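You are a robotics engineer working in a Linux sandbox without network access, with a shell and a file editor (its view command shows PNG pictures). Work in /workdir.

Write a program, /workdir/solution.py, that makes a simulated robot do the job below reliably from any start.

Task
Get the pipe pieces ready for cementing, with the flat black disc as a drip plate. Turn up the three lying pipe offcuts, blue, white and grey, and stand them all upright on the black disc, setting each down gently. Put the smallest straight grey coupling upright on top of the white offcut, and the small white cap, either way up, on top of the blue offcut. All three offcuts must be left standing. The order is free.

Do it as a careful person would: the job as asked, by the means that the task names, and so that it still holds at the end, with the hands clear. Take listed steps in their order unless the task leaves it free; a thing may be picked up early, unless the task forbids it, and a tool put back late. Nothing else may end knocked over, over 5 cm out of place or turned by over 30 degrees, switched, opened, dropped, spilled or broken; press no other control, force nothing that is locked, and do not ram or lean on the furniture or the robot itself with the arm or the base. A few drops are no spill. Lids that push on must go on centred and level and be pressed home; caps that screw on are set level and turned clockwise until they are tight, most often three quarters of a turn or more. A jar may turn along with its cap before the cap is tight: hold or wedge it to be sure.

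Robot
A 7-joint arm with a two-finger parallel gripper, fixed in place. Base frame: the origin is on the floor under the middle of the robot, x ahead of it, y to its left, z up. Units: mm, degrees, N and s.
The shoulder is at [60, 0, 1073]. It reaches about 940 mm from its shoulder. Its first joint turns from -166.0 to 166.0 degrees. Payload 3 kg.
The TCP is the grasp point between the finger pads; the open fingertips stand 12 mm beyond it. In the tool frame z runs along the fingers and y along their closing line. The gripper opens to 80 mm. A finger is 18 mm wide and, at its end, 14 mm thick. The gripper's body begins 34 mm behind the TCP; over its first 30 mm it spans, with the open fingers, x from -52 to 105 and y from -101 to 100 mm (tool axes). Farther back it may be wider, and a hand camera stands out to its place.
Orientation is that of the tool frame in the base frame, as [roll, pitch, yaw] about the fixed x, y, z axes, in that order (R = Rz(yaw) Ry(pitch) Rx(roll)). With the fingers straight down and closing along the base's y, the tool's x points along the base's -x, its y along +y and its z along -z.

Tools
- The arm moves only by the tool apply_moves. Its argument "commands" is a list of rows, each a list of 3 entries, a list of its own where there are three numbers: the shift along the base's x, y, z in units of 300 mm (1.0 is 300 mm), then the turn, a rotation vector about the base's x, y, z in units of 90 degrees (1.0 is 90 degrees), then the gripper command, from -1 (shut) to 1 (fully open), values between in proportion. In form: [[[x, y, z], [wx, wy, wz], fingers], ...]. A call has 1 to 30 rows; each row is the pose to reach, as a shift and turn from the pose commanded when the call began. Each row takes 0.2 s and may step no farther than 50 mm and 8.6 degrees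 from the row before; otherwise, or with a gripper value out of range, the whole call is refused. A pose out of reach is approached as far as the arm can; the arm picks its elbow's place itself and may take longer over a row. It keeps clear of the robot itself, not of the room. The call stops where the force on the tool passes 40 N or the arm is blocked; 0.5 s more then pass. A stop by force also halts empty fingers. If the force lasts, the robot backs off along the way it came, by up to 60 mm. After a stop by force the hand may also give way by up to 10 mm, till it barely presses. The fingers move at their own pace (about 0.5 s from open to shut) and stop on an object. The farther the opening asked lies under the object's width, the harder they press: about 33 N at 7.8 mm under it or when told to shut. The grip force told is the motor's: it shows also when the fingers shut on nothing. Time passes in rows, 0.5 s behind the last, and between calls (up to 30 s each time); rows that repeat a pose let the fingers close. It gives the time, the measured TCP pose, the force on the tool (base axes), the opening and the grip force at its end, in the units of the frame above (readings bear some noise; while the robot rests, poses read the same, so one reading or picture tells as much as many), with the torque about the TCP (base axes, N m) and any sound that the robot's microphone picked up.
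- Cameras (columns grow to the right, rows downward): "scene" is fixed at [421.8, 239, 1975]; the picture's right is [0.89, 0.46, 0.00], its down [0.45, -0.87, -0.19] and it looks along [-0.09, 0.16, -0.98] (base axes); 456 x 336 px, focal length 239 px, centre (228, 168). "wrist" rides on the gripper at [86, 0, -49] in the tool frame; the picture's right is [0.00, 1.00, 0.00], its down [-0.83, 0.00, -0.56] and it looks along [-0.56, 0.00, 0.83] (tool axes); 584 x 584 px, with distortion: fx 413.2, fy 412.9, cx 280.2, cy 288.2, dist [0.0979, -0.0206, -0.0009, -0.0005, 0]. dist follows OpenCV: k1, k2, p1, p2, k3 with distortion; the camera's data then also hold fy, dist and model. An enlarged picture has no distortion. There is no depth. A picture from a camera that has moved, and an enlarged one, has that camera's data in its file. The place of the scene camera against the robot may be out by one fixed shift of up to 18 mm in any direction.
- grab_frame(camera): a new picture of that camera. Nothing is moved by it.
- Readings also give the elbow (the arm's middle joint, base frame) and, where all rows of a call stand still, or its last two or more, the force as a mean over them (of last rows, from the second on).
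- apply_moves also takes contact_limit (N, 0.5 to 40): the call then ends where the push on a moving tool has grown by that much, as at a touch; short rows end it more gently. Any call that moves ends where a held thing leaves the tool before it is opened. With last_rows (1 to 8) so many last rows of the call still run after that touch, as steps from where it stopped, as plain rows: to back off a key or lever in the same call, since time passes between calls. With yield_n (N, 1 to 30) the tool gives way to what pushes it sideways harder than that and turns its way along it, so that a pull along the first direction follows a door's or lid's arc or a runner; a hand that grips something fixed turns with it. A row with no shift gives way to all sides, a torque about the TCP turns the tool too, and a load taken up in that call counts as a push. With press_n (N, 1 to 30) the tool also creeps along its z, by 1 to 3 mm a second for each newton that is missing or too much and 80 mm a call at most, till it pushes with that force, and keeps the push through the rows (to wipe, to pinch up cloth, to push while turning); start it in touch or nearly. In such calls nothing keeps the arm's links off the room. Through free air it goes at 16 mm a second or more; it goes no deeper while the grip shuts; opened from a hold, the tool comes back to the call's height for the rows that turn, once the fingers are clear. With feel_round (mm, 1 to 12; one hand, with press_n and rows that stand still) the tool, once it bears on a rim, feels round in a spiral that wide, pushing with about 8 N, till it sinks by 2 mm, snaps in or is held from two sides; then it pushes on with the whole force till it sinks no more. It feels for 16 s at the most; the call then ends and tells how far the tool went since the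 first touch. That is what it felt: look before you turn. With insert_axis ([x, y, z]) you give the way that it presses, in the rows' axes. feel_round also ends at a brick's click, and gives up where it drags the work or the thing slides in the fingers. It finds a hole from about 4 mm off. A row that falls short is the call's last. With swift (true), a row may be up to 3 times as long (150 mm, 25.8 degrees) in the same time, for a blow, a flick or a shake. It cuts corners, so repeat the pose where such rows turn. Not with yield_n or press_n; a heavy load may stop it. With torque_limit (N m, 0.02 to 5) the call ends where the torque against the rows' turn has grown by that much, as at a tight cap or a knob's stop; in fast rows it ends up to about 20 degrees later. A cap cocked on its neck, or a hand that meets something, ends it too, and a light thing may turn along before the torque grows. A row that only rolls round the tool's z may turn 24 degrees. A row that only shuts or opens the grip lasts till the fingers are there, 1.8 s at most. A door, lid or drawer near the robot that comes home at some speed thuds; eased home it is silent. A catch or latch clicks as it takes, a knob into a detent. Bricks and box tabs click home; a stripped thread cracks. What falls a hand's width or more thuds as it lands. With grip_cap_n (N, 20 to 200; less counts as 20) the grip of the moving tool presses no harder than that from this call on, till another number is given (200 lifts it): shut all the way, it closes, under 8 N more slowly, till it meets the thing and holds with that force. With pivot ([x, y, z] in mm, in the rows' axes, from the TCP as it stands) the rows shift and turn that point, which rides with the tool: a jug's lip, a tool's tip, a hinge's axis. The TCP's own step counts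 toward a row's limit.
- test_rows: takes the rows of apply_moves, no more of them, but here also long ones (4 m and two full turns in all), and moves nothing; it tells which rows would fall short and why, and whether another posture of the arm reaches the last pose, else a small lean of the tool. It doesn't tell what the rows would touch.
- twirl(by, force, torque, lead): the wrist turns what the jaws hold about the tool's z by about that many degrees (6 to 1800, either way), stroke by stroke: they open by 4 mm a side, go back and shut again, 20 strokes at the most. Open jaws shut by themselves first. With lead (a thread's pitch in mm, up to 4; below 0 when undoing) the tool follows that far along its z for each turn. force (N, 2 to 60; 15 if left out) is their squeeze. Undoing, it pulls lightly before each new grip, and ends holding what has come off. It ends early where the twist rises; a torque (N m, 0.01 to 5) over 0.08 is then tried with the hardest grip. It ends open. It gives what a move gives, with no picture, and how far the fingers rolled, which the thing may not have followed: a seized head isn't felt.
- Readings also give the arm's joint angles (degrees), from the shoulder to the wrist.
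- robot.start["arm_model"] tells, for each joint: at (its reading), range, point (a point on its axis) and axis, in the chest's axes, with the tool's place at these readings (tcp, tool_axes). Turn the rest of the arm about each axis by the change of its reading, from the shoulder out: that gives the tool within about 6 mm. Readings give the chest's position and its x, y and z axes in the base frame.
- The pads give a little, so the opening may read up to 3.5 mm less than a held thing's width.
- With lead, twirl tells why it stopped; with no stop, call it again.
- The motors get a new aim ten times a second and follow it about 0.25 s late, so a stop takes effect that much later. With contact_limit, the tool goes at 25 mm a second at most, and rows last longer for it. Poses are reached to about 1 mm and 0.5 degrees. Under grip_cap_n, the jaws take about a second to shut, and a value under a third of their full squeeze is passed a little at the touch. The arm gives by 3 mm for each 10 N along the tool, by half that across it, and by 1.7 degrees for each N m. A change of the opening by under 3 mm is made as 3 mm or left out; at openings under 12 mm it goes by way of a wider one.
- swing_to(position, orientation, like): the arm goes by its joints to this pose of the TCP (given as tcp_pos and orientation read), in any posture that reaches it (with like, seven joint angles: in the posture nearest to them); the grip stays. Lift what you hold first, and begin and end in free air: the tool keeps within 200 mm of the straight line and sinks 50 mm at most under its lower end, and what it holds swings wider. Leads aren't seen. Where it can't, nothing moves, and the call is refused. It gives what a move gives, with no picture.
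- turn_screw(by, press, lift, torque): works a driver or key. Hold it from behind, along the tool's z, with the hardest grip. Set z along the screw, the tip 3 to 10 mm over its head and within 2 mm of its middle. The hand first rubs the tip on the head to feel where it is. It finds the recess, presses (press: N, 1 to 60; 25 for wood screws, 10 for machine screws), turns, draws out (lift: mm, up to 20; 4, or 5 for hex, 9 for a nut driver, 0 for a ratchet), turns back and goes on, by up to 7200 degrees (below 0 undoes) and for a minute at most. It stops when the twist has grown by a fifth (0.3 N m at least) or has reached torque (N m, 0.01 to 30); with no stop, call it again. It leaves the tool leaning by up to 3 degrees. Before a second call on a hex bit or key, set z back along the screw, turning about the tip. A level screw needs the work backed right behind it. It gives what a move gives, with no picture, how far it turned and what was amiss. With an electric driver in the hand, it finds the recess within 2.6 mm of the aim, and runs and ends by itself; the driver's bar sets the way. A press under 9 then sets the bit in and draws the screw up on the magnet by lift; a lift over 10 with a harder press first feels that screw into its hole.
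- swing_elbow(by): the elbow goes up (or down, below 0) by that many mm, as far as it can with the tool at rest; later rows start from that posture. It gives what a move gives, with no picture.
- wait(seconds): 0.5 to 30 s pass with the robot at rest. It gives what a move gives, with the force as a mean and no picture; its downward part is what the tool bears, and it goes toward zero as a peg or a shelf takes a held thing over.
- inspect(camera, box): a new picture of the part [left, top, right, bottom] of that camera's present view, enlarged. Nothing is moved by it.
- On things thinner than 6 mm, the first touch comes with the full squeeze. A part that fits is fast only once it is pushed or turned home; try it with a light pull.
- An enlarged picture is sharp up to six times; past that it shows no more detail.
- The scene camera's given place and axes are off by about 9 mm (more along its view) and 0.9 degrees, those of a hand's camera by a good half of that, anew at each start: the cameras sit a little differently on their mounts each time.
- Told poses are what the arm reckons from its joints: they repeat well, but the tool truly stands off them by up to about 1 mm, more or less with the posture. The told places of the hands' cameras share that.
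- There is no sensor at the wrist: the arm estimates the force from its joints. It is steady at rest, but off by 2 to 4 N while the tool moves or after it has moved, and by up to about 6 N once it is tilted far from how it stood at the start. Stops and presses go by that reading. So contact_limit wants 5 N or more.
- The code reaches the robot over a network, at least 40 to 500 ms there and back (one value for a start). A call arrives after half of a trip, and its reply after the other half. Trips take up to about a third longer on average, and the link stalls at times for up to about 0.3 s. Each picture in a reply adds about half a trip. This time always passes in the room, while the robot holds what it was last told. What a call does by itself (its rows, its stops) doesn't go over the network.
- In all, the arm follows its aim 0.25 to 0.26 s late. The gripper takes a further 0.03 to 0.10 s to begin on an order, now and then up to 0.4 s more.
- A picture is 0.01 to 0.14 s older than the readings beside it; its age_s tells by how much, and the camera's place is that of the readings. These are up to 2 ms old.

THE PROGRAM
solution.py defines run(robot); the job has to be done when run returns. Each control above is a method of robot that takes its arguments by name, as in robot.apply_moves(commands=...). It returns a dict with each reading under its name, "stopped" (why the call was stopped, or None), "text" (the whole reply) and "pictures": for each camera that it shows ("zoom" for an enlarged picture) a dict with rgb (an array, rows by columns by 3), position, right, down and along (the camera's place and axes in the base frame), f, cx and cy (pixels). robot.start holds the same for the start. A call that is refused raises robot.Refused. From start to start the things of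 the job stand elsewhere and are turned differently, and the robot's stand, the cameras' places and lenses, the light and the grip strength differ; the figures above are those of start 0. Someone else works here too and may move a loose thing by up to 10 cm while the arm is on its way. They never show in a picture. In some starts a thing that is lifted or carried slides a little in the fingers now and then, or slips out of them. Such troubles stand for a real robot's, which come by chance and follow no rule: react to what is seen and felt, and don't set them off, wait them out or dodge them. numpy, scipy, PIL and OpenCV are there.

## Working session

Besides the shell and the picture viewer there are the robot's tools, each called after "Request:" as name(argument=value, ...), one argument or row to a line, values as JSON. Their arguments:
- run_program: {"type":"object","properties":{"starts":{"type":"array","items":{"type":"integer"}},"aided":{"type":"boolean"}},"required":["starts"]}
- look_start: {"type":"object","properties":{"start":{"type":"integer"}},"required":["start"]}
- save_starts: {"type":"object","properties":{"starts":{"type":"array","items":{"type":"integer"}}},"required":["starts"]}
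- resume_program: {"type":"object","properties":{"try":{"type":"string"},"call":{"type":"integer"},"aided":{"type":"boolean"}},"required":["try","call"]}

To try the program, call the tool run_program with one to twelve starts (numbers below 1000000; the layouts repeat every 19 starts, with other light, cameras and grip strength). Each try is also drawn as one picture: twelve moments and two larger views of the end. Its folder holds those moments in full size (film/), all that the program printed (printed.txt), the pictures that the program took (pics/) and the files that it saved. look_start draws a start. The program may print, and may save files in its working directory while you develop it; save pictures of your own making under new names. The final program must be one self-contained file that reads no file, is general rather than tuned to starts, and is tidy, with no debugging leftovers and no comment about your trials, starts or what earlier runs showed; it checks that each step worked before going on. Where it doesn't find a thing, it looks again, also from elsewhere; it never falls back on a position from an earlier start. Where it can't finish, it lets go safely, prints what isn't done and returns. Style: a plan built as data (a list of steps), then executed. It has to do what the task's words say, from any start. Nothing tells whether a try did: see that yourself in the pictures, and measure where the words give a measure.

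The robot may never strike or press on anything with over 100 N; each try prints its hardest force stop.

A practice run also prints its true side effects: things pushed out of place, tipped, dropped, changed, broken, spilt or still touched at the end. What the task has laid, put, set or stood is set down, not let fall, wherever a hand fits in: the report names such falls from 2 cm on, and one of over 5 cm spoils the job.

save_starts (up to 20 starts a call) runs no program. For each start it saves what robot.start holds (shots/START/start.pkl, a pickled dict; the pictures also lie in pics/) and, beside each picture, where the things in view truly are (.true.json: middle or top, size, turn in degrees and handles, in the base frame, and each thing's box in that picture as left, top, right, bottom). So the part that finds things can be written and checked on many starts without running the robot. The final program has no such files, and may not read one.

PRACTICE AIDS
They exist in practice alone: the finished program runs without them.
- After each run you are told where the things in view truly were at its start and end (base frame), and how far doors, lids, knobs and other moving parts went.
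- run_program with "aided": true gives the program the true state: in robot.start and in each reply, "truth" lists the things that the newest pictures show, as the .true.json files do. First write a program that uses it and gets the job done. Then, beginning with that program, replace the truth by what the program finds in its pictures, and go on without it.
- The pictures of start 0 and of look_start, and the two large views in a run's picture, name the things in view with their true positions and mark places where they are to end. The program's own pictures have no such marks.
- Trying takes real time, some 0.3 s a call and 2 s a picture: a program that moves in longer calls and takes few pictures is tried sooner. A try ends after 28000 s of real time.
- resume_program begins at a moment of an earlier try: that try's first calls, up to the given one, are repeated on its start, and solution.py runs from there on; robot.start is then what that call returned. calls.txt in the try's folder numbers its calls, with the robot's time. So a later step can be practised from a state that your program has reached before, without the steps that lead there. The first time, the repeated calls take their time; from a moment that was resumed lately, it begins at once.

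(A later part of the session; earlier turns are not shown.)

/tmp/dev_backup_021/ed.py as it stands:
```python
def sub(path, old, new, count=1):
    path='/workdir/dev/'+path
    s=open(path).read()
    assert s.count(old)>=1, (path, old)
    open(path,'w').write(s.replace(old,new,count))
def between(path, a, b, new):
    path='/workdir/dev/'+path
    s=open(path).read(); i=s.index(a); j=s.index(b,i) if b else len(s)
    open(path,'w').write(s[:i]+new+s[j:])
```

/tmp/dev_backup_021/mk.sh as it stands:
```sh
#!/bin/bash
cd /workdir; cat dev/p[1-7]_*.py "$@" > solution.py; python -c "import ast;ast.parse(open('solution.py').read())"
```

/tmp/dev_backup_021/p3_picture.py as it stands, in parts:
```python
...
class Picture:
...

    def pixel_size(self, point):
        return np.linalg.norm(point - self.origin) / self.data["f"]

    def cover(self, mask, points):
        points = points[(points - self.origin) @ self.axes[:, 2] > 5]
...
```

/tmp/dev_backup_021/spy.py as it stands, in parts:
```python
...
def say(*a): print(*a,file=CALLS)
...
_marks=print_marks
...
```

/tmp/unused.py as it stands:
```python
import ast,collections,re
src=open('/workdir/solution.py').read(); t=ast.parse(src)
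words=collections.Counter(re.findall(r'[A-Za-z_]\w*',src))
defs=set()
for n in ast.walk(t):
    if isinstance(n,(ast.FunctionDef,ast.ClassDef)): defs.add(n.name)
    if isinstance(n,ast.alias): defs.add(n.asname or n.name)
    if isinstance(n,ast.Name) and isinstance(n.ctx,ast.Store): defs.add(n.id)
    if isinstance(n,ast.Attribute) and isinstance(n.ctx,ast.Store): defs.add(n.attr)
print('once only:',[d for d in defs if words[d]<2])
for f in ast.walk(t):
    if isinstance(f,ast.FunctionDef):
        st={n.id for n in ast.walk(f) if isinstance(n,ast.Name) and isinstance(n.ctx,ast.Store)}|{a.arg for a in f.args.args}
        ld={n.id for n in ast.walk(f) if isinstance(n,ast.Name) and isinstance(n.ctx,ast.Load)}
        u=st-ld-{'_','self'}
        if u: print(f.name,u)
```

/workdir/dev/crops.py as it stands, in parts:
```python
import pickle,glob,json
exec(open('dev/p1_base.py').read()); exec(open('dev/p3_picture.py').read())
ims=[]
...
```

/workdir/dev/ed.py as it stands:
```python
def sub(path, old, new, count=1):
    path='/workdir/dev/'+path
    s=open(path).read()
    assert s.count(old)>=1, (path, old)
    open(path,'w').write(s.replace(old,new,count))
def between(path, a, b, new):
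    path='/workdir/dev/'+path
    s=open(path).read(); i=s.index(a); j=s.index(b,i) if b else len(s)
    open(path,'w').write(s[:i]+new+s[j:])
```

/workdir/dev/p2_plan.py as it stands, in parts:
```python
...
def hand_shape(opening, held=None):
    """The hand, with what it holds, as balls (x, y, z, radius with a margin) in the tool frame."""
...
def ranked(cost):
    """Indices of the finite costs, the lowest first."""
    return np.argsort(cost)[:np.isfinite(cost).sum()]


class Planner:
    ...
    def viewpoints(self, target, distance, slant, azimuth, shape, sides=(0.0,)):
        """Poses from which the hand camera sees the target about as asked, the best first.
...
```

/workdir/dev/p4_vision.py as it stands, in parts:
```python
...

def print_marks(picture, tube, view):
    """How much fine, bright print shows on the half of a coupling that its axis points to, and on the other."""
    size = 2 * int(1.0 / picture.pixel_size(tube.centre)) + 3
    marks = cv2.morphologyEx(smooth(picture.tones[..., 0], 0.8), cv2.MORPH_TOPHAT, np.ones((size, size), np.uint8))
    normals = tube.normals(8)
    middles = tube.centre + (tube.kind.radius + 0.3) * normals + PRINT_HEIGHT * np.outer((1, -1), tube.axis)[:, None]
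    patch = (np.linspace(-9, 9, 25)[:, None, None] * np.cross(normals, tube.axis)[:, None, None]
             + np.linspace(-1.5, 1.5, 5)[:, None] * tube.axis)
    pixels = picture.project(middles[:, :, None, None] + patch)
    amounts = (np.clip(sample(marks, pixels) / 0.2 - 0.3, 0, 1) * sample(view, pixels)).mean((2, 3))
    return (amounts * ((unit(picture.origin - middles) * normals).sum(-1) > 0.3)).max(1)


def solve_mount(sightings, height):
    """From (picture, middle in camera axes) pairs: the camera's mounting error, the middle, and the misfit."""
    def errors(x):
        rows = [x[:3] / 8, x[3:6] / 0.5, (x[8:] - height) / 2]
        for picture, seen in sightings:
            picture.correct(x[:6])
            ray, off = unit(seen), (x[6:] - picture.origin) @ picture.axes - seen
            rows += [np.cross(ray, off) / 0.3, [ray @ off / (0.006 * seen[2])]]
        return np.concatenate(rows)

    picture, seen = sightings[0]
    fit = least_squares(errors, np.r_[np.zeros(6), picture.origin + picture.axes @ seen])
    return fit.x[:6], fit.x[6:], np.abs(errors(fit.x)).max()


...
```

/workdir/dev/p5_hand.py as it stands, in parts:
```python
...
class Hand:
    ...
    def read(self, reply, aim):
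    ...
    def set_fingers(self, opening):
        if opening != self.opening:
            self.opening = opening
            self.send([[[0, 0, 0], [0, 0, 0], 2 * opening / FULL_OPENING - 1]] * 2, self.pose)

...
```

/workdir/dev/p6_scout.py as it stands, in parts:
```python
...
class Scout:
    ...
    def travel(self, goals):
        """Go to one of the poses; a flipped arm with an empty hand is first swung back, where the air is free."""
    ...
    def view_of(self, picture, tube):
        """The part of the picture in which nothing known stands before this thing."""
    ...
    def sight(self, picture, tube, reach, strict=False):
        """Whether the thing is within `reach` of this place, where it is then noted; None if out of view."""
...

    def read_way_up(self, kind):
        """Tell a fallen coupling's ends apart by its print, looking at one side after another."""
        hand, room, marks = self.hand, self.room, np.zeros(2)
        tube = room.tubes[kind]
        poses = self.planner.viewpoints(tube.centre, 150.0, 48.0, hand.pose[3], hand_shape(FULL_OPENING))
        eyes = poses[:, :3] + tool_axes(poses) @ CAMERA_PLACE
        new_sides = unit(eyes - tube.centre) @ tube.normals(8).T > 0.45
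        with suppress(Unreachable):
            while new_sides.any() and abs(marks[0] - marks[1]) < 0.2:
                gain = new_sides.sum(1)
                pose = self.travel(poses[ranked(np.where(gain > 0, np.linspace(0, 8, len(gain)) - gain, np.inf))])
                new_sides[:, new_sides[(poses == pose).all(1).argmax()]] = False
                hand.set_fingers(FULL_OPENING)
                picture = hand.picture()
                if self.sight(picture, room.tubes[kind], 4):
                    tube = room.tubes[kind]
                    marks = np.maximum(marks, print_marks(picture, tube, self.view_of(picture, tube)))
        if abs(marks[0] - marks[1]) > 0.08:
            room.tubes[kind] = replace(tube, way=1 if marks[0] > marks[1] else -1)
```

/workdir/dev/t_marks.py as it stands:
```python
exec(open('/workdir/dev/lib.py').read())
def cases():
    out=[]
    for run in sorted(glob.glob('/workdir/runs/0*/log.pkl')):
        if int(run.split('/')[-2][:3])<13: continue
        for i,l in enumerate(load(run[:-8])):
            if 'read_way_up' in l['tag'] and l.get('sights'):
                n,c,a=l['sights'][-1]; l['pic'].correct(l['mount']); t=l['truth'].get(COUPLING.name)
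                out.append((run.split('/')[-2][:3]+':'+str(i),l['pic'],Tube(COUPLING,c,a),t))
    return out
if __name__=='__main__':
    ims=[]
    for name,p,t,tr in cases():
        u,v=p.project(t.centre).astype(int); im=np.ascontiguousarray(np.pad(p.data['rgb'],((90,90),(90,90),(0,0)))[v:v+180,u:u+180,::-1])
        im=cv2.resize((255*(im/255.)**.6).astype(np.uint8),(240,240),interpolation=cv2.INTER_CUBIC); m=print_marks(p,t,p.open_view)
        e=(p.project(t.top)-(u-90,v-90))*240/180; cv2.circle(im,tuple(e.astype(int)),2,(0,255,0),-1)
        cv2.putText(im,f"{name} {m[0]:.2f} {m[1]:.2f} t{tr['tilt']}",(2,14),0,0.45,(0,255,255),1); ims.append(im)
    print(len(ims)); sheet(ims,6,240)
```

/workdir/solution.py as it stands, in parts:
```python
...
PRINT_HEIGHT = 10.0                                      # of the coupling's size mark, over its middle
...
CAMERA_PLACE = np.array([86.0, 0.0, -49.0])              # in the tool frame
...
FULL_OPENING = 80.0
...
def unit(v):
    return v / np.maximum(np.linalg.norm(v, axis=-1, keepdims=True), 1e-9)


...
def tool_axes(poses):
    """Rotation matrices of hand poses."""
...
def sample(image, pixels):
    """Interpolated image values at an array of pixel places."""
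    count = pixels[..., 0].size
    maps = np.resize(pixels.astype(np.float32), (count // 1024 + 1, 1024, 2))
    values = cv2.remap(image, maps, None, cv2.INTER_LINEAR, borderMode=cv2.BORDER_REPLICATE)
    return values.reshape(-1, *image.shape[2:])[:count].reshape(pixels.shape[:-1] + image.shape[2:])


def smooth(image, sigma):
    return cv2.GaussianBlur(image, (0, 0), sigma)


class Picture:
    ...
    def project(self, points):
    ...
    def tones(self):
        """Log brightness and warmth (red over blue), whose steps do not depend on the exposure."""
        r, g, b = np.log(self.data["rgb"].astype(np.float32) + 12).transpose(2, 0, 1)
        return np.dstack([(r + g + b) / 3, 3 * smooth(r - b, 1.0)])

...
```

```bash
cd /workdir; cat > /tmp/e.py <<'EOF'
exec(open('/workdir/dev/ed.py').read())
between('p4_vision.py','def print_marks','def solve_mount','''def print_side(picture, tube, view):
    """1 if a coupling's bright print shows on the half that its axis points to, -1 if on the other, else 0."""
    normals, heights = tube.normals(2)[:, None], np.arange(-18.0, 18.1, 0.5)
    wall = tube.centre + tube.kind.radius * normals + heights[:, None] * tube.axis
    pixels = picture.project(wall)
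    brightness = sample(smooth(picture.tones[..., 0], 0.8), pixels)
    marks = cv2.morphologyEx(brightness, cv2.MORPH_TOPHAT, np.ones((1, 17), np.uint8))     # glare runs lengthwise
    in_view = sample(view, pixels) * ((unit(picture.origin - wall) * normals).sum(-1) > 0.4)
    sides = np.sign(heights) * (np.abs(np.abs(heights) - PRINT_HEIGHT) <= 3)
    amount = (np.clip(marks / 0.15 - 0.6, 0, 1) * in_view * sides).sum()
    return int(np.sign(amount)) if abs(amount) > 45 else 0


''')
between('p6_scout.py','    def read_way_up',None,'''    def read_way_up(self, kind):
        """Tell a fallen coupling's ends apart by its print, looking at one side after another."""
        hand, room, tube = self.hand, self.room, self.room.tubes[kind]
        poses = self.planner.viewpoints(tube.centre, 150.0, 48.0, hand.pose[3], hand_shape(FULL_OPENING))
        eyes = poses[:, :3] + tool_axes(poses) @ CAMERA_PLACE
        new_sides = unit(eyes - tube.centre) @ tube.normals(8).T > 0.48
        with suppress(Unreachable):
            while new_sides.any() and room.tubes[kind].unread:
                gain = new_sides.sum(1)
                pose = self.travel(poses[ranked(np.where(gain > 0, np.linspace(0, 8, len(gain)) - gain, np.inf))])
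                new_sides[:, new_sides[(poses == pose).all(1).argmax()]] = False
                hand.set_fingers(FULL_OPENING)
                picture = hand.picture()
                if self.sight(picture, room.tubes[kind], 4):
                    tube = room.tubes[kind]
                    room.tubes[kind] = replace(tube, way=print_side(picture, tube, self.view_of(picture, tube)))


''')
EOF
python /tmp/e.py; dev/mk.sh; sed -i 's/m=print_marks(p,t,p.open_view)/m=(print_side(p,t,p.open_view),0)/' dev/t_marks.py; cat > /tmp/tm2.py <<'EOF'
exec(open('/workdir/dev/t_marks.py').read().split("if __name__")[0])
print([(n,print_side(p,t,p.open_view)) for n,p,t,tr in cases()])
EOF
python /tmp/tm2.py; python /tmp/unused.py; awk 'length>120' solution.py; cat dev/p2_plan.py dev/p5_hand.py
```

```text
[('013:35', 0), ('013:36', -1), ('013:43', 0), ('013:44', 0), ('013:45', -1), ('013:46', 0), ('013:47', -1), ('013:54', 0), ('013:55', 0), ('013:56', 1), ('030:34', 0), ('030:35', 0), ('030:42', 0), ('030:43', 0), ('030:44', -1), ('030:59', 0), ('030:60', 0), ('030:61', 0), ('031:28', 0), ('031:29', 0), ('031:30', 0), ('031:37', 0), ('031:38', 0), ('031:50', 0), ('031:51', -1)]
once only: ['pixel_size']
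# --------------------------------------------------------------------------- the robot's own shape

def loft(layers, spacing=12.0):
    """Points on the skin of a body whose cross-sections are given as (z, x0, x1, y0, y1)."""
    def steps(a, b, size):
        return np.linspace(a, b, int(np.ceil(size / spacing)) + 1)

    layers = np.array(layers, float)
    cuts = [layers[0]]
    for a, b in zip(layers, layers[1:]):
        cuts += list(steps(a, b, abs(b[0] - a[0]))[1:])
    return np.array([(x, y, z) for i, (z, x0, x1, y0, y1) in enumerate(cuts)
                     for x in steps(x0, x1, x1 - x0) for y in steps(y0, y1, y1 - y0)
                     if i == 0 or x in (x0, x1) or y in (y0, y1)])


def balls(points, radius):
    return np.c_[points, np.full(len(points), radius)]


FINGER = balls(loft([(12, -9, 9, 0, 14), (-8, -9, 9, 0, 15), (-24, -11, 11, 12, 26),
                     (-34, -11, 11, 12, 26)], 9.0), 1.5)
PALM = np.vstack([
    balls(loft([(-34, -18, 18, -94, 94), (-46, -21, 21, -101, 100), (-94, -31, 31, -104, 102),
                (-118, -30, 30, -104, 102)]), 4.0),
    balls(loft([(-46, -52, -31, -17, 17), (-86, -52, -31, -17, 17)]), 4.0),
    balls(loft([(-47, 94, 96, -21, 21), (-62, 75, 107, -21, 21), (-68, 78, 111, -21, 21),
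                (-83, 90, 92, -21, 21)]), 8.0),
    balls(np.linspace((30, 0, -92), (80, 0, -68), 6), 9.0),
    balls(np.linspace((0, 0, -140), (0, 0, -255), 5), 58.0),
    balls(np.array([(0, -65, -135)]), 42.0),
])


def hand_shape(opening, held=None):
    """The hand, with what it holds, as balls (x, y, z, radius with a margin) in the tool frame."""
    finger = FINGER + (0, opening / 2, 0, 0)
    parts = [PALM, finger, finger * (1, -1, 1, 1)]
    if held is not None:
        parts.append(balls(held.skin(), 0.0))
    return np.vstack(parts)


class Arm:
    """The arm's kinematics, to tell beforehand what it reaches and where its wrist will be."""

    def __init__(self, start):
        model, chest = start["arm_model"], np.array(start["chest axes"])
        self.at, self.range = np.array(model["at"]), np.array(model["range"])
        self.points = np.array(model["point"]) @ chest + start["chest position"]
        self.axes = np.array(model["axis"]) @ chest
        self.tcp = np.array(model["tcp"]) @ chest + start["chest position"]
        self.tool = (np.array(model["tool_axes"]) @ chest).T
        self.shoulder = self.points[1]

    def forward(self, joints):
        turn, shift = np.tile(np.eye(3), (len(joints), 1, 1)), np.zeros((len(joints), 3))
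        points, axes = [], []
        for point, axis, angle in zip(self.points, self.axes, (joints - self.at).T):
            points.append(turn @ point + shift)
            axes.append(turn @ axis)
            turn = turn @ Rotation.from_rotvec(np.outer(angle, axis), degrees=True).as_matrix()
            shift = points[-1] - turn @ point
        return turn @ self.tcp + shift, turn @ self.tool, np.stack(points, 1), np.stack(axes, 1)

    def solve(self, poses):
        """Per pose: whether it is reached, joint angles, and points along the wrist and forearm."""
        goal = tool_axes(poses)
        facing = bearing(poses[:, :3] - 200 * goal[:, :, 2] - self.shoulder)
        joints = np.tile([0.0, 15, 0, 115, 0, 50, 0], (len(poses), 1))
        joints[:, 0], joints[:, 6] = facing, facing - poses[:, 3]
        joints[:, 5] -= poses[:, 4] * np.cos(np.radians(joints[:, 6]))
        lever, spare = 300.0, np.array([5, 5, 5, 21, 10, 4, 8])
        low, high = self.range[:, 0] + spare, self.range[:, 1] - np.minimum(spare, 14)
        for rest in np.r_[np.full(14, 0.5), np.zeros(6)]:
            tcp, tool, points, axes = self.forward(joints)
            twist = Rotation.from_matrix(goal @ tool.transpose(0, 2, 1)).as_rotvec()
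            error = np.c_[(poses[:, :3] - tcp) / lever, twist][..., None]
            jac = np.concatenate([np.cross(axes, tcp[:, None] - points) / lever, axes], 2)
            pull = -rest * np.radians(joints * (0, 0, 1, 0, 0.3, 0, 0))[..., None]
            gram = jac.transpose(0, 2, 1) @ jac + 2e-3 * np.eye(6)
            step = np.degrees(pull + jac @ np.linalg.solve(gram, error - jac.transpose(0, 2, 1) @ pull))
            joints = np.clip(joints + np.clip(step[..., 0], -25, 25), low, high)
        reached = np.linalg.norm(error[..., 0], axis=1) < 0.006
        wrist, across, forearm = points[:, 5], axes[:, 5], axes[:, 4]
        links = [wrist, wrist + 70 * across, wrist - 70 * across, wrist - 110 * forearm,
                 wrist - 220 * forearm, points[:, 3]]
        return reached, joints, np.stack(links, 1)


# --------------------------------------------------------------------------- planning of moves

LINK_RADIUS = 68.0
TRAVEL_MARGIN, HEADROOM = 14.0, 42.0                     # from things, and over the bench top


def stretch(a, b, mm, degrees):
    """How many steps of the given size lie between two poses."""
    return max(np.linalg.norm((b - a)[:3]) / mm, np.linalg.norm((b - a)[3:]) / degrees)


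def sampled(path, mm=12.0, degrees=5.0):
    legs = [np.linspace(a, b, int(stretch(a, b, mm, degrees)) + 2)[1:] for a, b in zip(path, path[1:])]
    return np.vstack([path[0]] + legs)


def ranked(cost):
    """Indices of the finite costs, the lowest first."""
    return np.argsort(cost)[:np.isfinite(cost).sum()]


class Planner:
    """Finds poses and paths that keep the hand, its load and the arm off the room."""

    def __init__(self, arm, room):
        self.arm, self.room = arm, room
        self.random = np.random.default_rng(0)

    def gaps(self, poses, shape):
        """The hand's distance from each solid thing (rows) at each pose (columns)."""
        points = poses[:, None, :3] + shape[:, :3] @ tool_axes(poses).transpose(0, 2, 1)
        return (self.room.distances(points) - shape[:, 3]).min(2)

    def gap(self, poses, shape):
        return self.gaps(poses, shape).min(0)

    def strain(self, poses):
        """How awkward each pose is for the arm; infinite where it is out of reach or in the way."""
        reached, joints, links = self.arm.solve(poses)
        clear = self.room.distances(links).min((0, 2)) > LINK_RADIUS
        to_limit = np.minimum(joints - self.arm.range[:, 0], self.arm.range[:, 1] - joints)
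        cost = (np.maximum(0, 1 - to_limit / 35) ** 2).sum(1) + (joints[:, 2] / 45) ** 2 + (joints[:, 4] / 90) ** 2
        cost += np.maximum(0, 1 - joints[:, 5] / 15) * np.abs(joints[:, 6]) / 90    # a straight wrist flips in a turn
        return np.where(reached & clear, cost, np.inf)

    def rate(self, outer, inner, shape):
        """Cost of going straight between each outer and inner pose; infinite where that fails."""
        cost = self.strain(inner)
        for part in np.linspace(0, 1, 6):
            alive = np.flatnonzero(np.isfinite(cost))
            if not len(alive):
                break
            poses = inner[alive] + part * (outer - inner)[alive]
            gaps = self.gaps(poses, shape)
            cost[alive] += np.where(gaps.min(0) > 0, (np.clip(1 - gaps / 15, 0, 1) ** 2).sum(0), np.inf)
            if part == 1:
                cost[alive] = (cost[alive] + self.strain(poses)) / 2
        return cost

    def azimuths(self, point, step=15.0):
        """The hand's azimuths that the last joint may allow at this place."""
        return bearing(point - self.arm.shoulder) + np.arange(-135.0, 225.0, step)

    def passable(self, path, shape):
        """Whether a path keeps its distance; next to its ends it may be as close as they are."""
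        poses = sampled(path)
        ends = self.gaps(poses[[0, -1]], shape)
        margins = np.r_[HEADROOM, np.full(len(ends) - 1, TRAVEL_MARGIN)][:, None]
        moved = np.r_[0, np.cumsum(np.linalg.norm(np.diff(poses, axis=0) * (1, 1, 1, 2, 2, 2), axis=1))]
        allowed = [np.minimum(end[:, None], margins) - 1.0 + margins * np.maximum(way - 60, 0) / 70
                   for end, way in zip(ends.T, (moved, moved[-1] - moved))]
        need = np.minimum(margins, np.minimum(*allowed))
        for part in (slice(2, None, 4), slice(None)):
            if np.any(self.gaps(poses[part], shape) < need[:, part]):
                return False
        return bool(np.isfinite(self.strain(poses[2:-1:2])).all()) if len(poses) > 3 else True

    def routes(self, start, goal, shape):
        """Clear paths from start to goal, the low and direct ones first."""
        return (path for path in self.route_ideas(start, goal) if self.passable(path, shape))

    def route_ideas(self, start, goal):
        back = -heading(self.room.bench.yaw)
        yield [start, goal]
        for height, retreat in sorted(itertools.product((15, 35, 60, 90, 130, 180), (0, 70, 150)),
                                      key=lambda pair: pair[0] + 0.8 * pair[1]):
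            ends = []
            for pose in (start, goal):
                drawn = shifted(pose, back * np.clip(self.room.bench.depth(pose[:3]) - 150, 0, retreat))
                ends.append([pose, drawn, shifted(drawn, height * UP)])
            yield ends[0] + ends[1][::-1]
            level = max(start[2], goal[2]) + height - 15
            ends[0][2], ends[1][2] = (np.r_[end[2][:2], level, end[2][3:]] for end in ends)
            yield ends[0] + ends[1][::-1]
        for _ in range(300):
            ends = []
            for pose in (start, goal):
                away = self.random.uniform(0, 120) * unit(self.random.normal(size=3) + 1.5 * UP + back)
                ends.append(shifted(pose, away * (1, 1, away[2] > 0)))
            middle = (ends[0] + ends[1]) / 2 + self.random.normal(size=6) * (70, 70, 0, 25, 15, 0)
            middle[2] += self.random.uniform(0, 200)
            yield [start, ends[0], middle, ends[1], goal]

    def viewpoints(self, target, distance, slant, azimuth, shape, sides=(0.0,)):
        """Poses from which the hand camera sees the target about as asked, the best first.

        `sides` tells how far to the left or right of the picture's middle the target may show.
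        """
        choices = np.array(list(itertools.product(self.azimuths(target), (-62, -48, -34, -22, -10, 2, 14),
                                                  (0.8, 1.0, 1.25), sides)))
        poses = posed(STILL, choices[:, 0], choices[:, 1])
        axes = tool_axes(poses)
        look = unit(axes @ CAMERA_LOOK + choices[:, 3:] * axes[..., 1])
        poses[:, :3] = target - distance * choices[:, 2:3] * look - axes @ CAMERA_PLACE
        cost = (((np.degrees(np.arccos(-look[:, 2])) - slant) / 22) ** 2 + np.abs(poses[:, 3] - azimuth) / 60
                + 4 * np.abs(choices[:, 2] - 1))
        gaps = self.gaps(poses, shape)
        clear = (gaps[0] > HEADROOM) & (gaps.min(0) > 22)
        if not clear.any():
            return poses[clear]
        sight_lines = target - look[clear, None] * np.arange(35.0, 0.8 * distance, 6)[:, None]
        hidden = self.room.distances(sight_lines).min((0, 2)) < 8
        return poses[clear][ranked(cost[clear] + 3 * hidden + self.strain(poses[clear]))]


# --------------------------------------------------------------------------- planning of grips

HOVER = 65.0


@dataclass(frozen=True)
class Grip:
    """`lean` is the hand's tilt once the thing is upright, `depth` the pads' distance from its top."""
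    lean: float
    depth: float
    opening: float


def fingertips(tilt):
    """How far the fingers reach below the TCP at this tilt, with a little to spare."""
    return 2.5 - (FINGER[:, :3] @ tool_axes(posed(STILL, 0, tilt))[2]).min()


def grips(kind, leans):
    """The grips with these leans, first with room to spare and then in ever tighter forms."""
    for spare, part in ((14.0, 1.0), (9.0, 0.7), (8.0, 0.1)):
        for lean in leans:
            depth = min(part * min(20.0, kind.length / 3.5), kind.length - fingertips(lean))
            yield Grip(lean, depth, 2 * kind.radius + spare)


def release_opening(kind):
    return 2 * kind.radius + 13.0


def pick_poses(tube, grip, azimuths):
    """Hand poses that take the tube in this grip."""
    if tube.upright:
        tilt, ups = grip.lean, np.tile(UP, (len(azimuths), 1))
    else:
        side = 1.0 if grip.lean > 0 else -1.0
        tilt = grip.lean - 90 * side
        turns = bearing(tube.axis) + np.arange(-540.0, 541.0, 180.0)
        azimuths = turns[(turns >= azimuths[0]) & (turns <= azimuths[-1])]
        if abs(grip.lean) <= 60:                            # to be stood up, so the right way up
            azimuths = azimuths[side * tube.way * (heading(azimuths) @ tube.axis) >= 0]
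        ups = side * heading(azimuths)
    places = tube.centre + ups * (tube.kind.length / 2 - grip.depth)
    ground = tube.centre[2] - (tube.kind.length / 2 if tube.upright else tube.kind.radius * FLAT)
    places[:, 2] = np.maximum(places[:, 2], ground + fingertips(tilt))
    if tube.upright and tube.way < 0:                       # to be laid down, so short of its axis
        places -= 4.5 * np.sign(tilt) * heading(azimuths)
    return posed(places, azimuths, tilt)


def rake_poses(tube, pull, middle_azimuth, on_top):
    """Hand poses with one of the wide-open fingers behind the thing, or on its rim, to draw it toward `pull`.

    A roll lifts that finger's end of the palm, which lets it come closer to a wall.
    """
    side, tilt, roll, depth = np.array(list(itertools.product(
        (1.0, -1.0), np.arange(-40.0, 41, 10), (0.0, 8.0, 14.0, 19.0), (0.0,) if on_top else (18.0, 10.0, 5.0)))).T
    skin = tube.skin() - tube.centre
    behind = depth * np.tan(np.radians(roll)) + (0 if on_top else (skin @ -heading(pull)).max() + 3)
    tips = tube.centre + np.outer(skin[:, 2].max() - depth, UP) - np.outer(behind, heading(pull))
    poses = posed(tips, nearest_turn(pull + 90 * side, middle_azimuth), tilt, side * roll)
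    axes = tool_axes(poses)
    poses[:, :3] -= side[:, None] * FULL_OPENING / 2 * axes[..., 1] + FINGER[:, 2].max() * axes[..., 2]
    return poses


def as_held(tube, grip, origin, axes):
    """The tube in the tool frame, its axis pointing to the end that is to be on top."""
    held = tube.in_tool(origin, axes)
    up = tool_axes(posed(STILL, 0, grip.lean))[2]
    flip = 1 if held.axis @ up > 0 else -1
    return Tube(tube.kind, held.centre * (1, 0, 1), flip * unit(held.axis * (1, 0, 1)), flip * tube.way)


def place_poses(held, centres, azimuths, upright=True):
    """Hand poses that bring the held thing's middle to these places, standing or lying."""
    tilt = np.degrees(np.arctan2(-held.axis[0], -held.axis[2]))
    if not upright:
        tilt -= 90 * np.sign(tilt)
    poses = posed(centres, azimuths, tilt)
    poses[:, :3] -= tool_axes(poses) @ held.centre
    return poses


def standoff(poses):
    """Where the hand waits before setting down, and goes afterwards: drawn back if it leans."""
    back = -45 * np.sign(poses[..., 4:5]) * heading(poses[..., 3]) + 16 * UP
    away = np.where(np.abs(poses[..., 4:5]) > 25, back, 50 * UP)
    return np.concatenate([poses[..., :3] + away, poses[..., 3:]], -1)


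# --------------------------------------------------------------------------- moving the hand

class Hand:
    """The robot's hand: where it is, what it holds, and the calls that move it."""

    def __init__(self, robot):
        self.robot = robot
        self.opening = FULL_OPENING
        self.held = None                # in the tool frame
        self.dropped = None             # in the base frame, as it left the fingers
        self.mount = np.zeros(6)
        joints = robot.start["joint angles"]
        self.pose = posed(STILL, joints[0] - joints[6], 0)
        self.read(robot.start, self.pose)

    def read(self, reply, aim):
        self.latest = None
        self.origin = np.array(reply["tcp_pos"], float)
        self.axes = Rotation.from_euler("xyz", reply["orientation"], degrees=True).as_matrix()
        self.width, self.joints = reply["grip_width"], np.array(reply["joint angles"])
        azimuth = nearest_turn(bearing(self.axes[:, 1]) - 90, (self.pose[3] + aim[3]) / 2)
        tilt = np.degrees(np.arctan2(-self.axes[2, 0], -self.axes[2, 2]))
        self.pose = posed(self.origin, azimuth, tilt, np.degrees(np.arcsin(self.axes[2, 1])))

    @property
    def shape(self):
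        return hand_shape(self.opening if self.held is None else self.width, self.held)

    @property
    def load(self):
        """What is held, as a list of tubes in the base frame."""
        return [] if self.held is None else [self.held.in_base(self.origin, self.axes)]

    def rows(self, poses):
        turns = Rotation.from_matrix(tool_axes(poses) @ self.axes.T).as_rotvec(degrees=True)
        for before, turn in zip(turns, turns[1:]):
            if np.linalg.norm(turn - before) > 180:         # past half a turn: keep going the same way
                turn -= 360 * unit(turn)
        fingers = 2 * self.opening / FULL_OPENING - 1
        return [[((pose[:3] - self.origin) / 300).tolist(), (turn / 90).tolist(), fingers]
                for pose, turn in zip(poses, turns)]

    def call(self, control, aim, **arguments):
        """Use a control; tells why it stopped, if it did, and notices a lost load."""
        try:
            reply = control(**arguments)
        except self.robot.Refused as refusal:
            raise Unreachable(f"the robot refused a move ({refusal})") from refusal
        self.read(reply, aim)
        if self.held is not None and self.width < 2 * self.held.kind.radius - 8:
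            (self.dropped,), self.held = self.load, None
            raise Knock(f"the {self.dropped.kind.name} is no longer in the fingers")
        return reply["stopped"]

    def send(self, rows, aim, **limits):
        return self.call(self.robot.apply_moves, aim, commands=rows, **limits)

    def raise_elbow(self):
        """Undo the elbow's sideways drift, as the planned arm has it on top."""
        if abs(self.joints[2]) > 30:
            self.call(self.robot.swing_elbow, self.pose, by=300)

    def change_posture(self, joints):
        """Swing the arm into the posture nearest to these joint angles; the hand ends where it is."""
        angles = Rotation.from_matrix(self.axes).as_euler("xyz", degrees=True)
        stopped = self.call(self.robot.swing_to, self.pose, position=self.origin.tolist(),
                            orientation=angles.tolist(), like=joints.tolist())
        if stopped:
            raise Knock(f"the arm was stopped ({stopped})")

    def can_follow(self, path):
        poses = sampled(path, 400.0, 40.0)[1:]
        return len(poses) > 30 or "would fall short" not in self.robot.test_rows(commands=self.rows(poses))

    def follow(self, path, pace=1.0):
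        """Go along a path, easing in and out of each leg."""
        pace *= 1.0 if self.held is None else 0.7
        stops = sampled([self.pose, *path[1:]], 800 * pace, 100.0)
        for a, b in zip(stops, stops[1:]):
            steps = stretch(a, b, 36 * pace, 6.5 * pace)
            if steps < 0.02 and len(stops) > 2:
                continue
            count = int(steps) + 3
            speed = np.minimum(np.minimum(np.arange(count), np.arange(count)[::-1]) + 1, 3)
            parts = np.cumsum(speed) / speed.sum()
            stopped = self.send(self.rows(a + np.outer(parts, b - a)), b)
            if stopped:
                raise Knock(f"the arm was stopped ({stopped})")
            if stretch(self.pose, b, 6.0, 3.0) > 1:
                raise Trouble("the arm fell short of a pose")
            if steps > 4:
                self.raise_elbow()

    def settle_at(self, pose):
        """A short, slow move, repeated till the pose is met closely."""
        for _ in range(2):
            if stretch(self.pose, pose, 1.0, 0.8) < 1:
                break
            self.follow([self.pose, pose], 0.5)
        if stretch(self.pose, pose, 2.5, 2.0) > 1:
            raise Trouble("the arm fell short of a pose")

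    def feel_toward(self, pose, limit, step):
        """Go straight to the pose, but stop at a touch; tells whether there was one."""
        count = min(int(stretch(self.pose, pose, step, 1.0)) + 1, 30)
        poses = np.linspace(self.pose, pose, count + 1)[1:]
        return bool(self.send(self.rows(poses), pose, contact_limit=limit))

    def set_fingers(self, opening):
        if opening != self.opening:
            self.opening = opening
            self.send([[[0, 0, 0], [0, 0, 0], 2 * opening / FULL_OPENING - 1]] * 2, self.pose)

    def picture(self):
        """What the hand camera shows; one picture serves until the next move."""
        if self.latest is None:
            self.call(self.robot.wait, self.pose, seconds=0.5)
            data = self.robot.grab_frame(camera="wrist")["pictures"]["wrist"]
            self.latest = Picture(data, (self.origin, self.axes, self.width))
        self.latest.correct(self.mount)
        return self.latest
```

```bash
cd /workdir; cat > /tmp/e.py <<'EOF'
exec(open('/workdir/dev/ed.py').read())
sub('p3_picture.py','''    def pixel_size(self, point):
        return np.linalg.norm(point - self.origin) / self.data["f"]

''','')
EOF
python /tmp/e.py; dev/mk.sh; python /tmp/unused.py; cat dev/spy.py; dev/mk.sh dev/spy.py
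```

```text
once only: []


# ---- development hook: logs only, the job never sees the truth
import pickle, time, traceback
_NAMES={(32,100):WHITE,(32,80):GREY,(32,130):BLUE,(34,16):CAP,(28,39):COUPLING,(33,46):MIDDLE_COUPLING,(40,56):LARGE_COUPLING,(150,6):DISC}
CALLS=open('moves.txt','w',buffering=1)
def say(*a): print(*a,file=CALLS)
def pk(t): return (t.kind.name,t.centre,t.axis)
class Spy:
    def __init__(s,robot): s.r=robot; s.start=robot.start; s.Refused=robot.Refused; s.truth={}; s.note(robot.start); s.log=[]; s.tag=[]; s.t=0
    def note(s,r):
        for t in r.get('truth',[]):
            k='size' in t and _NAMES.get((int(t['size'][0]),int(t['size'][2])))
            if k:
                o=s.truth.get(k.name); h=getattr(s,'__dict__').get('job') and s.job.hand.held
                if o and np.linalg.norm(np.array(o['centre'])-t['centre'])>4 and not (h and h.kind==k): say('  TRUTH moved',k.name,o['centre'],'->',t['centre'],t['tilt'])
                s.truth[k.name]=t
            if t['name']=='parts tray':
                o=s.truth.get('tray')
                if o and np.linalg.norm(np.array(o['centre'])-t['centre'])>4: say('  TRUTH moved tray',o['centre'],'->',t['centre'])
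                s.truth['tray']=t
    def __getattr__(s,n):
        def f(**k):
            r=getattr(s.r,n)(**k)
            if n=='test_rows':
                if 'would fall short' in r: say('   TEST',r['text'][:300].replace('\n',' '))
                return r
            s.note(r)
            if n=='grab_frame':
                j=s.job; say(f'  PIC {len(s.log)}','/'.join(s.tag))
                s.log.append(dict(data=r['pictures']['wrist'],last=s.last,truth=dict(s.truth),held=j.hand.held and pk(j.hand.held),tag='/'.join(s.tag),mount=j.hand.mount,
                                  room=dict(tubes=[pk(t) for t in j.room.tubes.values()],doubtful=[k.name for k in j.room.doubtful],bench=j.room.bench.__dict__,tray=j.room.tray and j.room.tray.__dict__,warmth=j.room.warmth),sights=[]))
            else:
                s.last={a:r[a] for a in ('tcp_pos','orientation','grip_width','joint angles')}; s.t=r['time_s']
                if n!='wait': say('    ',r['time_s'],len(k['commands']) if 'commands' in k else n,r['tcp_pos'],r['orientation'],r['force'],r['grip_width'],np.round(r['joint angles']).astype(int).tolist(),r['stopped'] or '',[(a,r[a]) for a in r if a not in ('stopped','text','time_s','tcp_pos','orientation','force','ft_torque','grip_width','grip_force','joint angles','elbow',"joints allow a turn about the tool's z of",'chest position','chest axes','truth','pictures','mean force')] or '')
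            return r
        return f
def _tagged(name):
    inner=getattr(Job,name)
    def f(s,*a,**k):
        spy=s.hand.robot; label=name+''.join(' '+x.name for x in a if isinstance(x,Kind))+''.join(' '+x.thing.name for x in a if isinstance(x,Step))
        spy.tag.append(label); say('>',spy.t,'/'.join(spy.tag))
        try:
            r=inner(s,*a,**k)
            if name=='choose_grip': say('  GRIP',r and (r[0],r[1][0].round()))
            if name in ('read_way_up','find') and a[0]==COUPLING: say('  WAY',s.room.tubes[COUPLING].way,s.room.tubes[COUPLING].axis.round(2),{x:spy.truth.get(COUPLING.name,{}).get(x) for x in ('tilt','yaw')})
            if name=='choose_rake': say('  RAKE',r[0][0].round(),r[1].round(),r[2])
            if name=='calibrate': say('  MOUNT',s.hand.mount.round(2))
            if name=='survey': say('  ROOM',s.room.bench,s.room.tray,{k.name:t.centre.round(1).tolist() for k,t in s.room.tubes.items()},len(s.room.elbows),s.room.span,s.room.warmth)
            return r
        except Trouble as e:
            say('  TROUBLE',e); raise
        finally: spy.tag.pop()
    setattr(Job,name,f)
for _n in ('survey','calibrate','find','choose_grip','read_way_up','rake','choose_rake','pick','set_down','put_aside','recover'): _tagged(_n)
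_refit,_fit_load,_solve,_sight,_colour=refit,fit_load,solve_mount,Job.sight,has_its_colour
LAST={}
def refit(*a): LAST['fit']=_refit(*a); LAST['col']=None; return LAST['fit']
def has_its_colour(*a): LAST['col']=bool(_colour(*a)); return LAST['col']
def _err(tube):
    t=SPY.truth.get(tube.kind.name)
    return '' if t is None else f"err {(tube.centre-t['centre']).round(1)} tilt {np.degrees(np.arccos(np.clip(tube.axis[2],-1,1))):.0f}/{t['tilt']}"
def sight(s,picture,tube,reach,strict=False):
    r=_sight(s,picture,tube,reach,strict); f=LAST['fit']; SPY.log[-1]['sights'].append(pk(f.tube))
    say(f"  SIGHT {tube.kind.name} {'strict' if strict else 'loose'} {'YES' if r else 'no' if r is False else 'unseen'} s={f.support:.2f} e={f.ends:.2f} sh={f.share:.2f} col={LAST['col']} shift={(f.tube.centre-tube.centre).round(1)}",_err(f.tube)); return r
Job.sight=sight
def fit_load(picture,held):
    f=_fit_load(picture,held); b=f.tube.in_base(*picture.hand[:2]); SPY.log[-1]['sights'].append(pk(b))
    say(f"  LOAD {held.kind.name} s={f.support:.2f} change={(f.tube.centre-held.centre).round(1)} {np.degrees(np.arccos(min(1,f.tube.axis@held.axis))):.1f}",_err(b)); return f
_marks=print_marks
def print_marks(*a):
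    r=_marks(*a); say('  MARKS',r.round(3)); return r
def solve_mount(*a):
    r=_solve(*a); say('  SOLVE',r[0].round(2),r[1].round(1),round(r[2],2)); return r
_run=run
def run(robot):
    global SPY
    SPY=spy=Spy(robot); init=Job.__init__
    def keep(s,*a): spy.job=s; s.hand=Hand(spy); init(s,*a)
    Job.__init__=keep
    try: _run(spy)
    finally:
        say('END',spy.t); print('robot time',spy.t,'pictures',len(spy.log)); pickle.dump(spy.log,open('log.pkl','wb'))
```

Request:
run_program(
  starts=[381,389,390,391,394,395],
  aided=true,
)

```text
start 381: the program crashed; ended at 0 s after 0 calls; force stops 0; side effects: none; picture: runs/032_start381/film.png
truly, at the start (base frame, mm): pipe offcut middle [438.0, 354.0, 875.0], turned -45.0 degrees; reactor disc middle [617.0, 482.0, 863.0], turned 40.0 degrees; pipe coupling middle [163.0, 729.0, 884.0], turned -136.0 degrees; pipe offcut middle [566.0, 240.0, 875.0], turned -45.0 degrees; pipe offcut middle [668.0, 103.0, 875.0], turned -45.0 degrees; end cap middle [518.0, 403.0, 868.0], turned -21.0 degrees
truly, at the end (base frame, mm): pipe offcut middle [438.0, 354.0, 875.0], turned -45.0 degrees; reactor disc middle [617.0, 482.0, 863.0], turned 40.0 degrees; pipe coupling middle [163.0, 729.0, 884.0], turned -136.0 degrees; pipe offcut middle [566.0, 240.0, 875.0], turned -45.0 degrees; pipe offcut middle [668.0, 103.0, 875.0], turned -45.0 degrees; end cap middle [518.0, 403.0, 868.0], turned -21.0 degrees
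Traceback (most recent call last):
  File "solution.py", line 1787, in <module>
    _marks=print_marks
           ^^^^^^^^^^^
NameError: name 'print_marks' is not defined

start 389: the program crashed; ended at 0 s after 0 calls; force stops 0; side effects: none; picture: runs/032_start389/film.png
truly, at the start (base frame, mm): pipe offcut middle [438.0, 283.0, 875.0], turned -45.0 degrees; reactor disc middle [805.0, 151.0, 863.0], turned 18.0 degrees; pipe coupling middle [163.0, 659.0, 884.0], turned -136.0 degrees; pipe offcut middle [566.0, 170.0, 875.0], turned -45.0 degrees; pipe offcut middle [668.0, 32.0, 875.0], turned -45.0 degrees; end cap middle [575.0, 363.0, 868.0], turned -31.0 degrees; parts tray middle [283.0, 594.0, 915.0], turned -132.0 degrees; pipe elbow middle [382.0, 588.0, 883.0], turned -122.0 degrees; pipe coupling middle [220.0, 615.0, 892.0], turned -131.0 degrees; small parts bin middle [534.0, 704.0, 1200.0], turned -135.0 degrees; thread tape middle [534.0, 704.0, 1182.0], turned 169.0 degrees; pipe coupling middle [129.0, 610.0, 887.0], turned -121.0 degrees; pipe elbow middle [318.0, 655.0, 880.0], turned -138.0 degrees; small parts bin middle [689.0, 548.0, 1230.0], turned -135.0 degrees
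truly, at the end (base frame, mm): pipe offcut middle [438.0, 283.0, 875.0], turned -45.0 degrees; reactor disc middle [805.0, 151.0, 863.0], turned 18.0 degrees; pipe coupling middle [163.0, 659.0, 884.0], turned -136.0 degrees; pipe offcut middle [566.0, 170.0, 875.0], turned -45.0 degrees; pipe offcut middle [668.0, 32.0, 875.0], turned -45.0 degrees; end cap middle [575.0, 363.0, 868.0], turned -31.0 degrees; parts tray middle [283.0, 594.0, 915.0], turned -132.0 degrees; pipe elbow middle [382.0, 588.0, 883.0], turned -122.0 degrees; pipe coupling middle [220.0, 615.0, 892.0], turned -131.0 degrees; small parts bin middle [534.0, 704.0, 1200.0], turned -135.0 degrees; thread tape middle [534.0, 704.0, 1182.0], turned 169.0 degrees; pipe coupling middle [129.0, 610.0, 887.0], turned -121.0 degrees; pipe elbow middle [318.0, 655.0, 880.0], turned -138.0 degrees; small parts bin middle [689.0, 548.0, 1230.0], turned -135.0 degrees
Traceback (most recent call last):
  File "solution.py", line 1787, in <module>
    _marks=print_marks
           ^^^^^^^^^^^
NameError: name 'print_marks' is not defined

start 390: the program crashed; ended at 0 s after 0 calls; force stops 0; side effects: none; picture: runs/032_start390/film.png
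truly, at the start (base frame, mm): pipe offcut middle [403.0, 248.0, 875.0], turned -45.0 degrees; reactor disc middle [861.0, 233.0, 863.0], turned -136.0 degrees; pipe coupling middle [127.0, 623.0, 884.0], turned -136.0 degrees; pipe offcut middle [530.0, 134.0, 875.0], turned -45.0 degrees; pipe offcut middle [633.0, -3.0, 875.0], turned -45.0 degrees; end cap middle [350.0, 281.0, 868.0], turned -161.0 degrees; small parts bin middle [498.0, 668.0, 1200.0], turned -135.0 degrees; small parts bin middle [421.0, 746.0, 1200.0], turned -135.0 degrees; thread tape middle [498.0, 668.0, 1182.0], turned 169.0 degrees; flare nut middle [421.0, 746.0, 1184.0], turned -155.0 degrees; parts tray middle [247.0, 559.0, 915.0], turned -132.0 degrees; pipe coupling middle [185.0, 580.0, 892.0], turned -131.0 degrees; small parts bin middle [343.0, 824.0, 1200.0], turned -135.0 degrees; cable gland middle [343.0, 824.0, 1189.0], turned -108.0 degrees; pipe elbow middle [347.0, 553.0, 883.0], turned -122.0 degrees; pipe elbow middle [283.0, 620.0, 880.0], turned -138.0 degrees
truly, at the end (base frame, mm): pipe offcut middle [403.0, 248.0, 875.0], turned -45.0 degrees; reactor disc middle [861.0, 233.0, 863.0], turned -136.0 degrees; pipe coupling middle [127.0, 623.0, 884.0], turned -136.0 degrees; pipe offcut middle [530.0, 134.0, 875.0], turned -45.0 degrees; pipe offcut middle [633.0, -3.0, 875.0], turned -45.0 degrees; end cap middle [350.0, 281.0, 868.0], turned -161.0 degrees; small parts bin middle [498.0, 668.0, 1200.0], turned -135.0 degrees; small parts bin middle [421.0, 746.0, 1200.0], turned -135.0 degrees; thread tape middle [498.0, 668.0, 1182.0], turned 169.0 degrees; flare nut middle [421.0, 746.0, 1184.0], turned -155.0 degrees; parts tray middle [247.0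, 559.0, 915.0], turned -132.0 degrees; pipe coupling middle [185.0, 580.0, 892.0], turned -131.0 degrees; small parts bin middle [343.0, 824.0, 1200.0], turned -135.0 degrees; cable gland middle [343.0, 824.0, 1189.0], turned -108.0 degrees; pipe elbow middle [347.0, 553.0, 883.0], turned -122.0 degrees; pipe elbow middle [283.0, 620.0, 880.0], turned -138.0 degrees
Traceback (most recent call last):
  File "solution.py", line 1787, in <module>
    _marks=print_marks
           ^^^^^^^^^^^
NameError: name 'print_marks' is not defined

start 391: the program crashed; ended at 0 s after 0 calls; force stops 0; side effects: none; picture: runs/032_start391/film.png
truly, at the start (base frame, mm): pipe offcut middle [368.0, 283.0, 875.0], turned -45.0 degrees; reactor disc middle [631.0, 275.0, 863.0], turned -13.0 degrees; pipe coupling middle [92.0, 659.0, 884.0], turned -136.0 degrees; pipe offcut middle [495.0, 170.0, 875.0], turned -45.0 degrees; pipe offcut middle [598.0, 32.0, 875.0], turned -45.0 degrees; end cap middle [544.0, 98.0, 868.0], turned -138.0 degrees; small parts bin middle [774.0, 392.0, 1230.0], turned -135.0 degrees; thread tape middle [774.0, 392.0, 1212.0], turned -19.0 degrees; small parts bin middle [697.0, 470.0, 1230.0], turned -135.0 degrees; flare nut middle [696.0, 470.0, 1214.0], turned 101.0 degrees
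truly, at the end (base frame, mm): pipe offcut middle [368.0, 283.0, 875.0], turned -45.0 degrees; reactor disc middle [631.0, 275.0, 863.0], turned -13.0 degrees; pipe coupling middle [92.0, 659.0, 884.0], turned -136.0 degrees; pipe offcut middle [495.0, 170.0, 875.0], turned -45.0 degrees; pipe offcut middle [598.0, 32.0, 875.0], turned -45.0 degrees; end cap middle [544.0, 98.0, 868.0], turned -138.0 degrees; small parts bin middle [774.0, 392.0, 1230.0], turned -135.0 degrees; thread tape middle [774.0, 392.0, 1212.0], turned -19.0 degrees; small parts bin middle [697.0, 470.0, 1230.0], turned -135.0 degrees; flare nut middle [696.0, 470.0, 1214.0], turned 101.0 degrees
Traceback (most recent call last):
  File "solution.py", line 1787, in <module>
    _marks=print_marks
           ^^^^^^^^^^^
NameError: name 'print_marks' is not defined

start 394: the program crashed; ended at 0 s after 0 calls; force stops 0; side effects: none; picture: runs/032_start394/film.png
truly, at the start (base frame, mm): pipe offcut middle [297.0, 354.0, 875.0], turned -45.0 degrees; reactor disc middle [757.0, 322.0, 863.0], turned -133.0 degrees; pipe coupling middle [21.0, 729.0, 884.0], turned -136.0 degrees; pipe offcut middle [424.0, 240.0, 875.0], turned -45.0 degrees; pipe offcut middle [527.0, 103.0, 875.0], turned -45.0 degrees; end cap middle [488.0, 325.0, 868.0], turned -153.0 degrees; flare nut middle [626.0, 541.0, 1214.0], turned 101.0 degrees; small parts bin middle [626.0, 541.0, 1230.0], turned -135.0 degrees; cable gland middle [548.0, 619.0, 1219.0], turned 168.0 degrees; small parts bin middle [548.0, 619.0, 1230.0], turned -135.0 degrees; thread tape middle [704.0, 463.0, 1212.0], turned -19.0 degrees; small parts bin middle [704.0, 463.0, 1230.0], turned -135.0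 degrees; small parts bin middle [392.0, 774.0, 1200.0], turned -135.0 degrees; thread tape middle [392.0, 774.0, 1182.0], turned 169.0 degrees
truly, at the end (base frame, mm): pipe offcut middle [297.0, 354.0, 875.0], turned -45.0 degrees; reactor disc middle [757.0, 322.0, 863.0], turned -133.0 degrees; pipe coupling middle [21.0, 729.0, 884.0], turned -136.0 degrees; pipe offcut middle [424.0, 240.0, 875.0], turned -45.0 degrees; pipe offcut middle [527.0, 103.0, 875.0], turned -45.0 degrees; end cap middle [488.0, 325.0, 868.0], turned -153.0 degrees; flare nut middle [626.0, 541.0, 1214.0], turned 101.0 degrees; small parts bin middle [626.0, 541.0, 1230.0], turned -135.0 degrees; cable gland middle [548.0, 619.0, 1219.0], turned 168.0 degrees; small parts bin middle [548.0, 619.0, 1230.0], turned -135.0 degrees; thread tape middle [704.0, 463.0, 1212.0], turned -19.0 degrees; small parts bin middle [704.0, 463.0, 1230.0], turned -135.0 degrees; small parts bin middle [392.0, 774.0, 1200.0], turned -135.0 degrees; thread tape middle [392.0, 774.0, 1182.0], turned 169.0 degrees
Traceback (most recent call last):
  File "solution.py", line 1787, in <module>
    _marks=print_marks
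           ^^^^^^^^^^^
NameError: name 'print_marks' is not defined

start 395: the program crashed; ended at 0 s after 0 calls; force stops 0; side effects: none; picture: runs/032_start395/film.png
truly, at the start (base frame, mm): pipe offcut middle [560.0, -160.0, 875.0], turned -90.0 degrees; reactor disc middle [818.0, -453.0, 863.0], turned 117.0 degrees; pipe coupling middle [631.0, 301.0, 884.0], turned 179.0 degrees; pipe offcut middle [570.0, -330.0, 875.0], turned -90.0 degrees; pipe offcut middle [545.0, -500.0, 875.0], turned -90.0 degrees; end cap middle [650.0, -327.0, 868.0], turned -34.0 degrees; parts tray middle [670.0, 170.0, 915.0], turned -177.0 degrees; pipe coupling middle [641.0, 229.0, 892.0], turned -176.0 degrees; pipe coupling middle [573.0, 290.0, 887.0], turned -166.0 degrees
truly, at the end (base frame, mm): pipe offcut middle [560.0, -160.0, 875.0], turned -90.0 degrees; reactor disc middle [818.0, -453.0, 863.0], turned 117.0 degrees; pipe coupling middle [631.0, 301.0, 884.0], turned 179.0 degrees; pipe offcut middle [570.0, -330.0, 875.0], turned -90.0 degrees; pipe offcut middle [545.0, -500.0, 875.0], turned -90.0 degrees; end cap middle [650.0, -327.0, 868.0], turned -34.0 degrees; parts tray middle [670.0, 170.0, 915.0], turned -177.0 degrees; pipe coupling middle [641.0, 229.0, 892.0], turned -176.0 degrees; pipe coupling middle [573.0, 290.0, 887.0], turned -166.0 degrees
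Traceback (most recent call last):
  File "solution.py", line 1787, in <module>
    _marks=print_marks
           ^^^^^^^^^^^
NameError: name 'print_marks' is not defined
```

```bash
cd /workdir; cat > /tmp/e.py <<'EOF'
exec(open('/workdir/dev/ed.py').read())
sub('spy.py','''_marks=print_marks
def print_marks(*a):
    r=_marks(*a); say('  MARKS',r.round(3)); return r''','''_marks=print_side
def print_side(*a):
    r=_marks(*a); say('  MARKS',r); return r''')
EOF
python /tmp/e.py; cat > dev/mk.sh <<'EOF'
#!/bin/bash
cd /workdir; cat dev/p[1-7]_*.py "$@" > solution.py; mkdir -p /tmp/imp; cd /tmp/imp; python -c "import runpy;runpy.run_path('/workdir/solution.py')['run']" && echo built
EOF
dev/mk.sh dev/spy.py
```

```text
built
```

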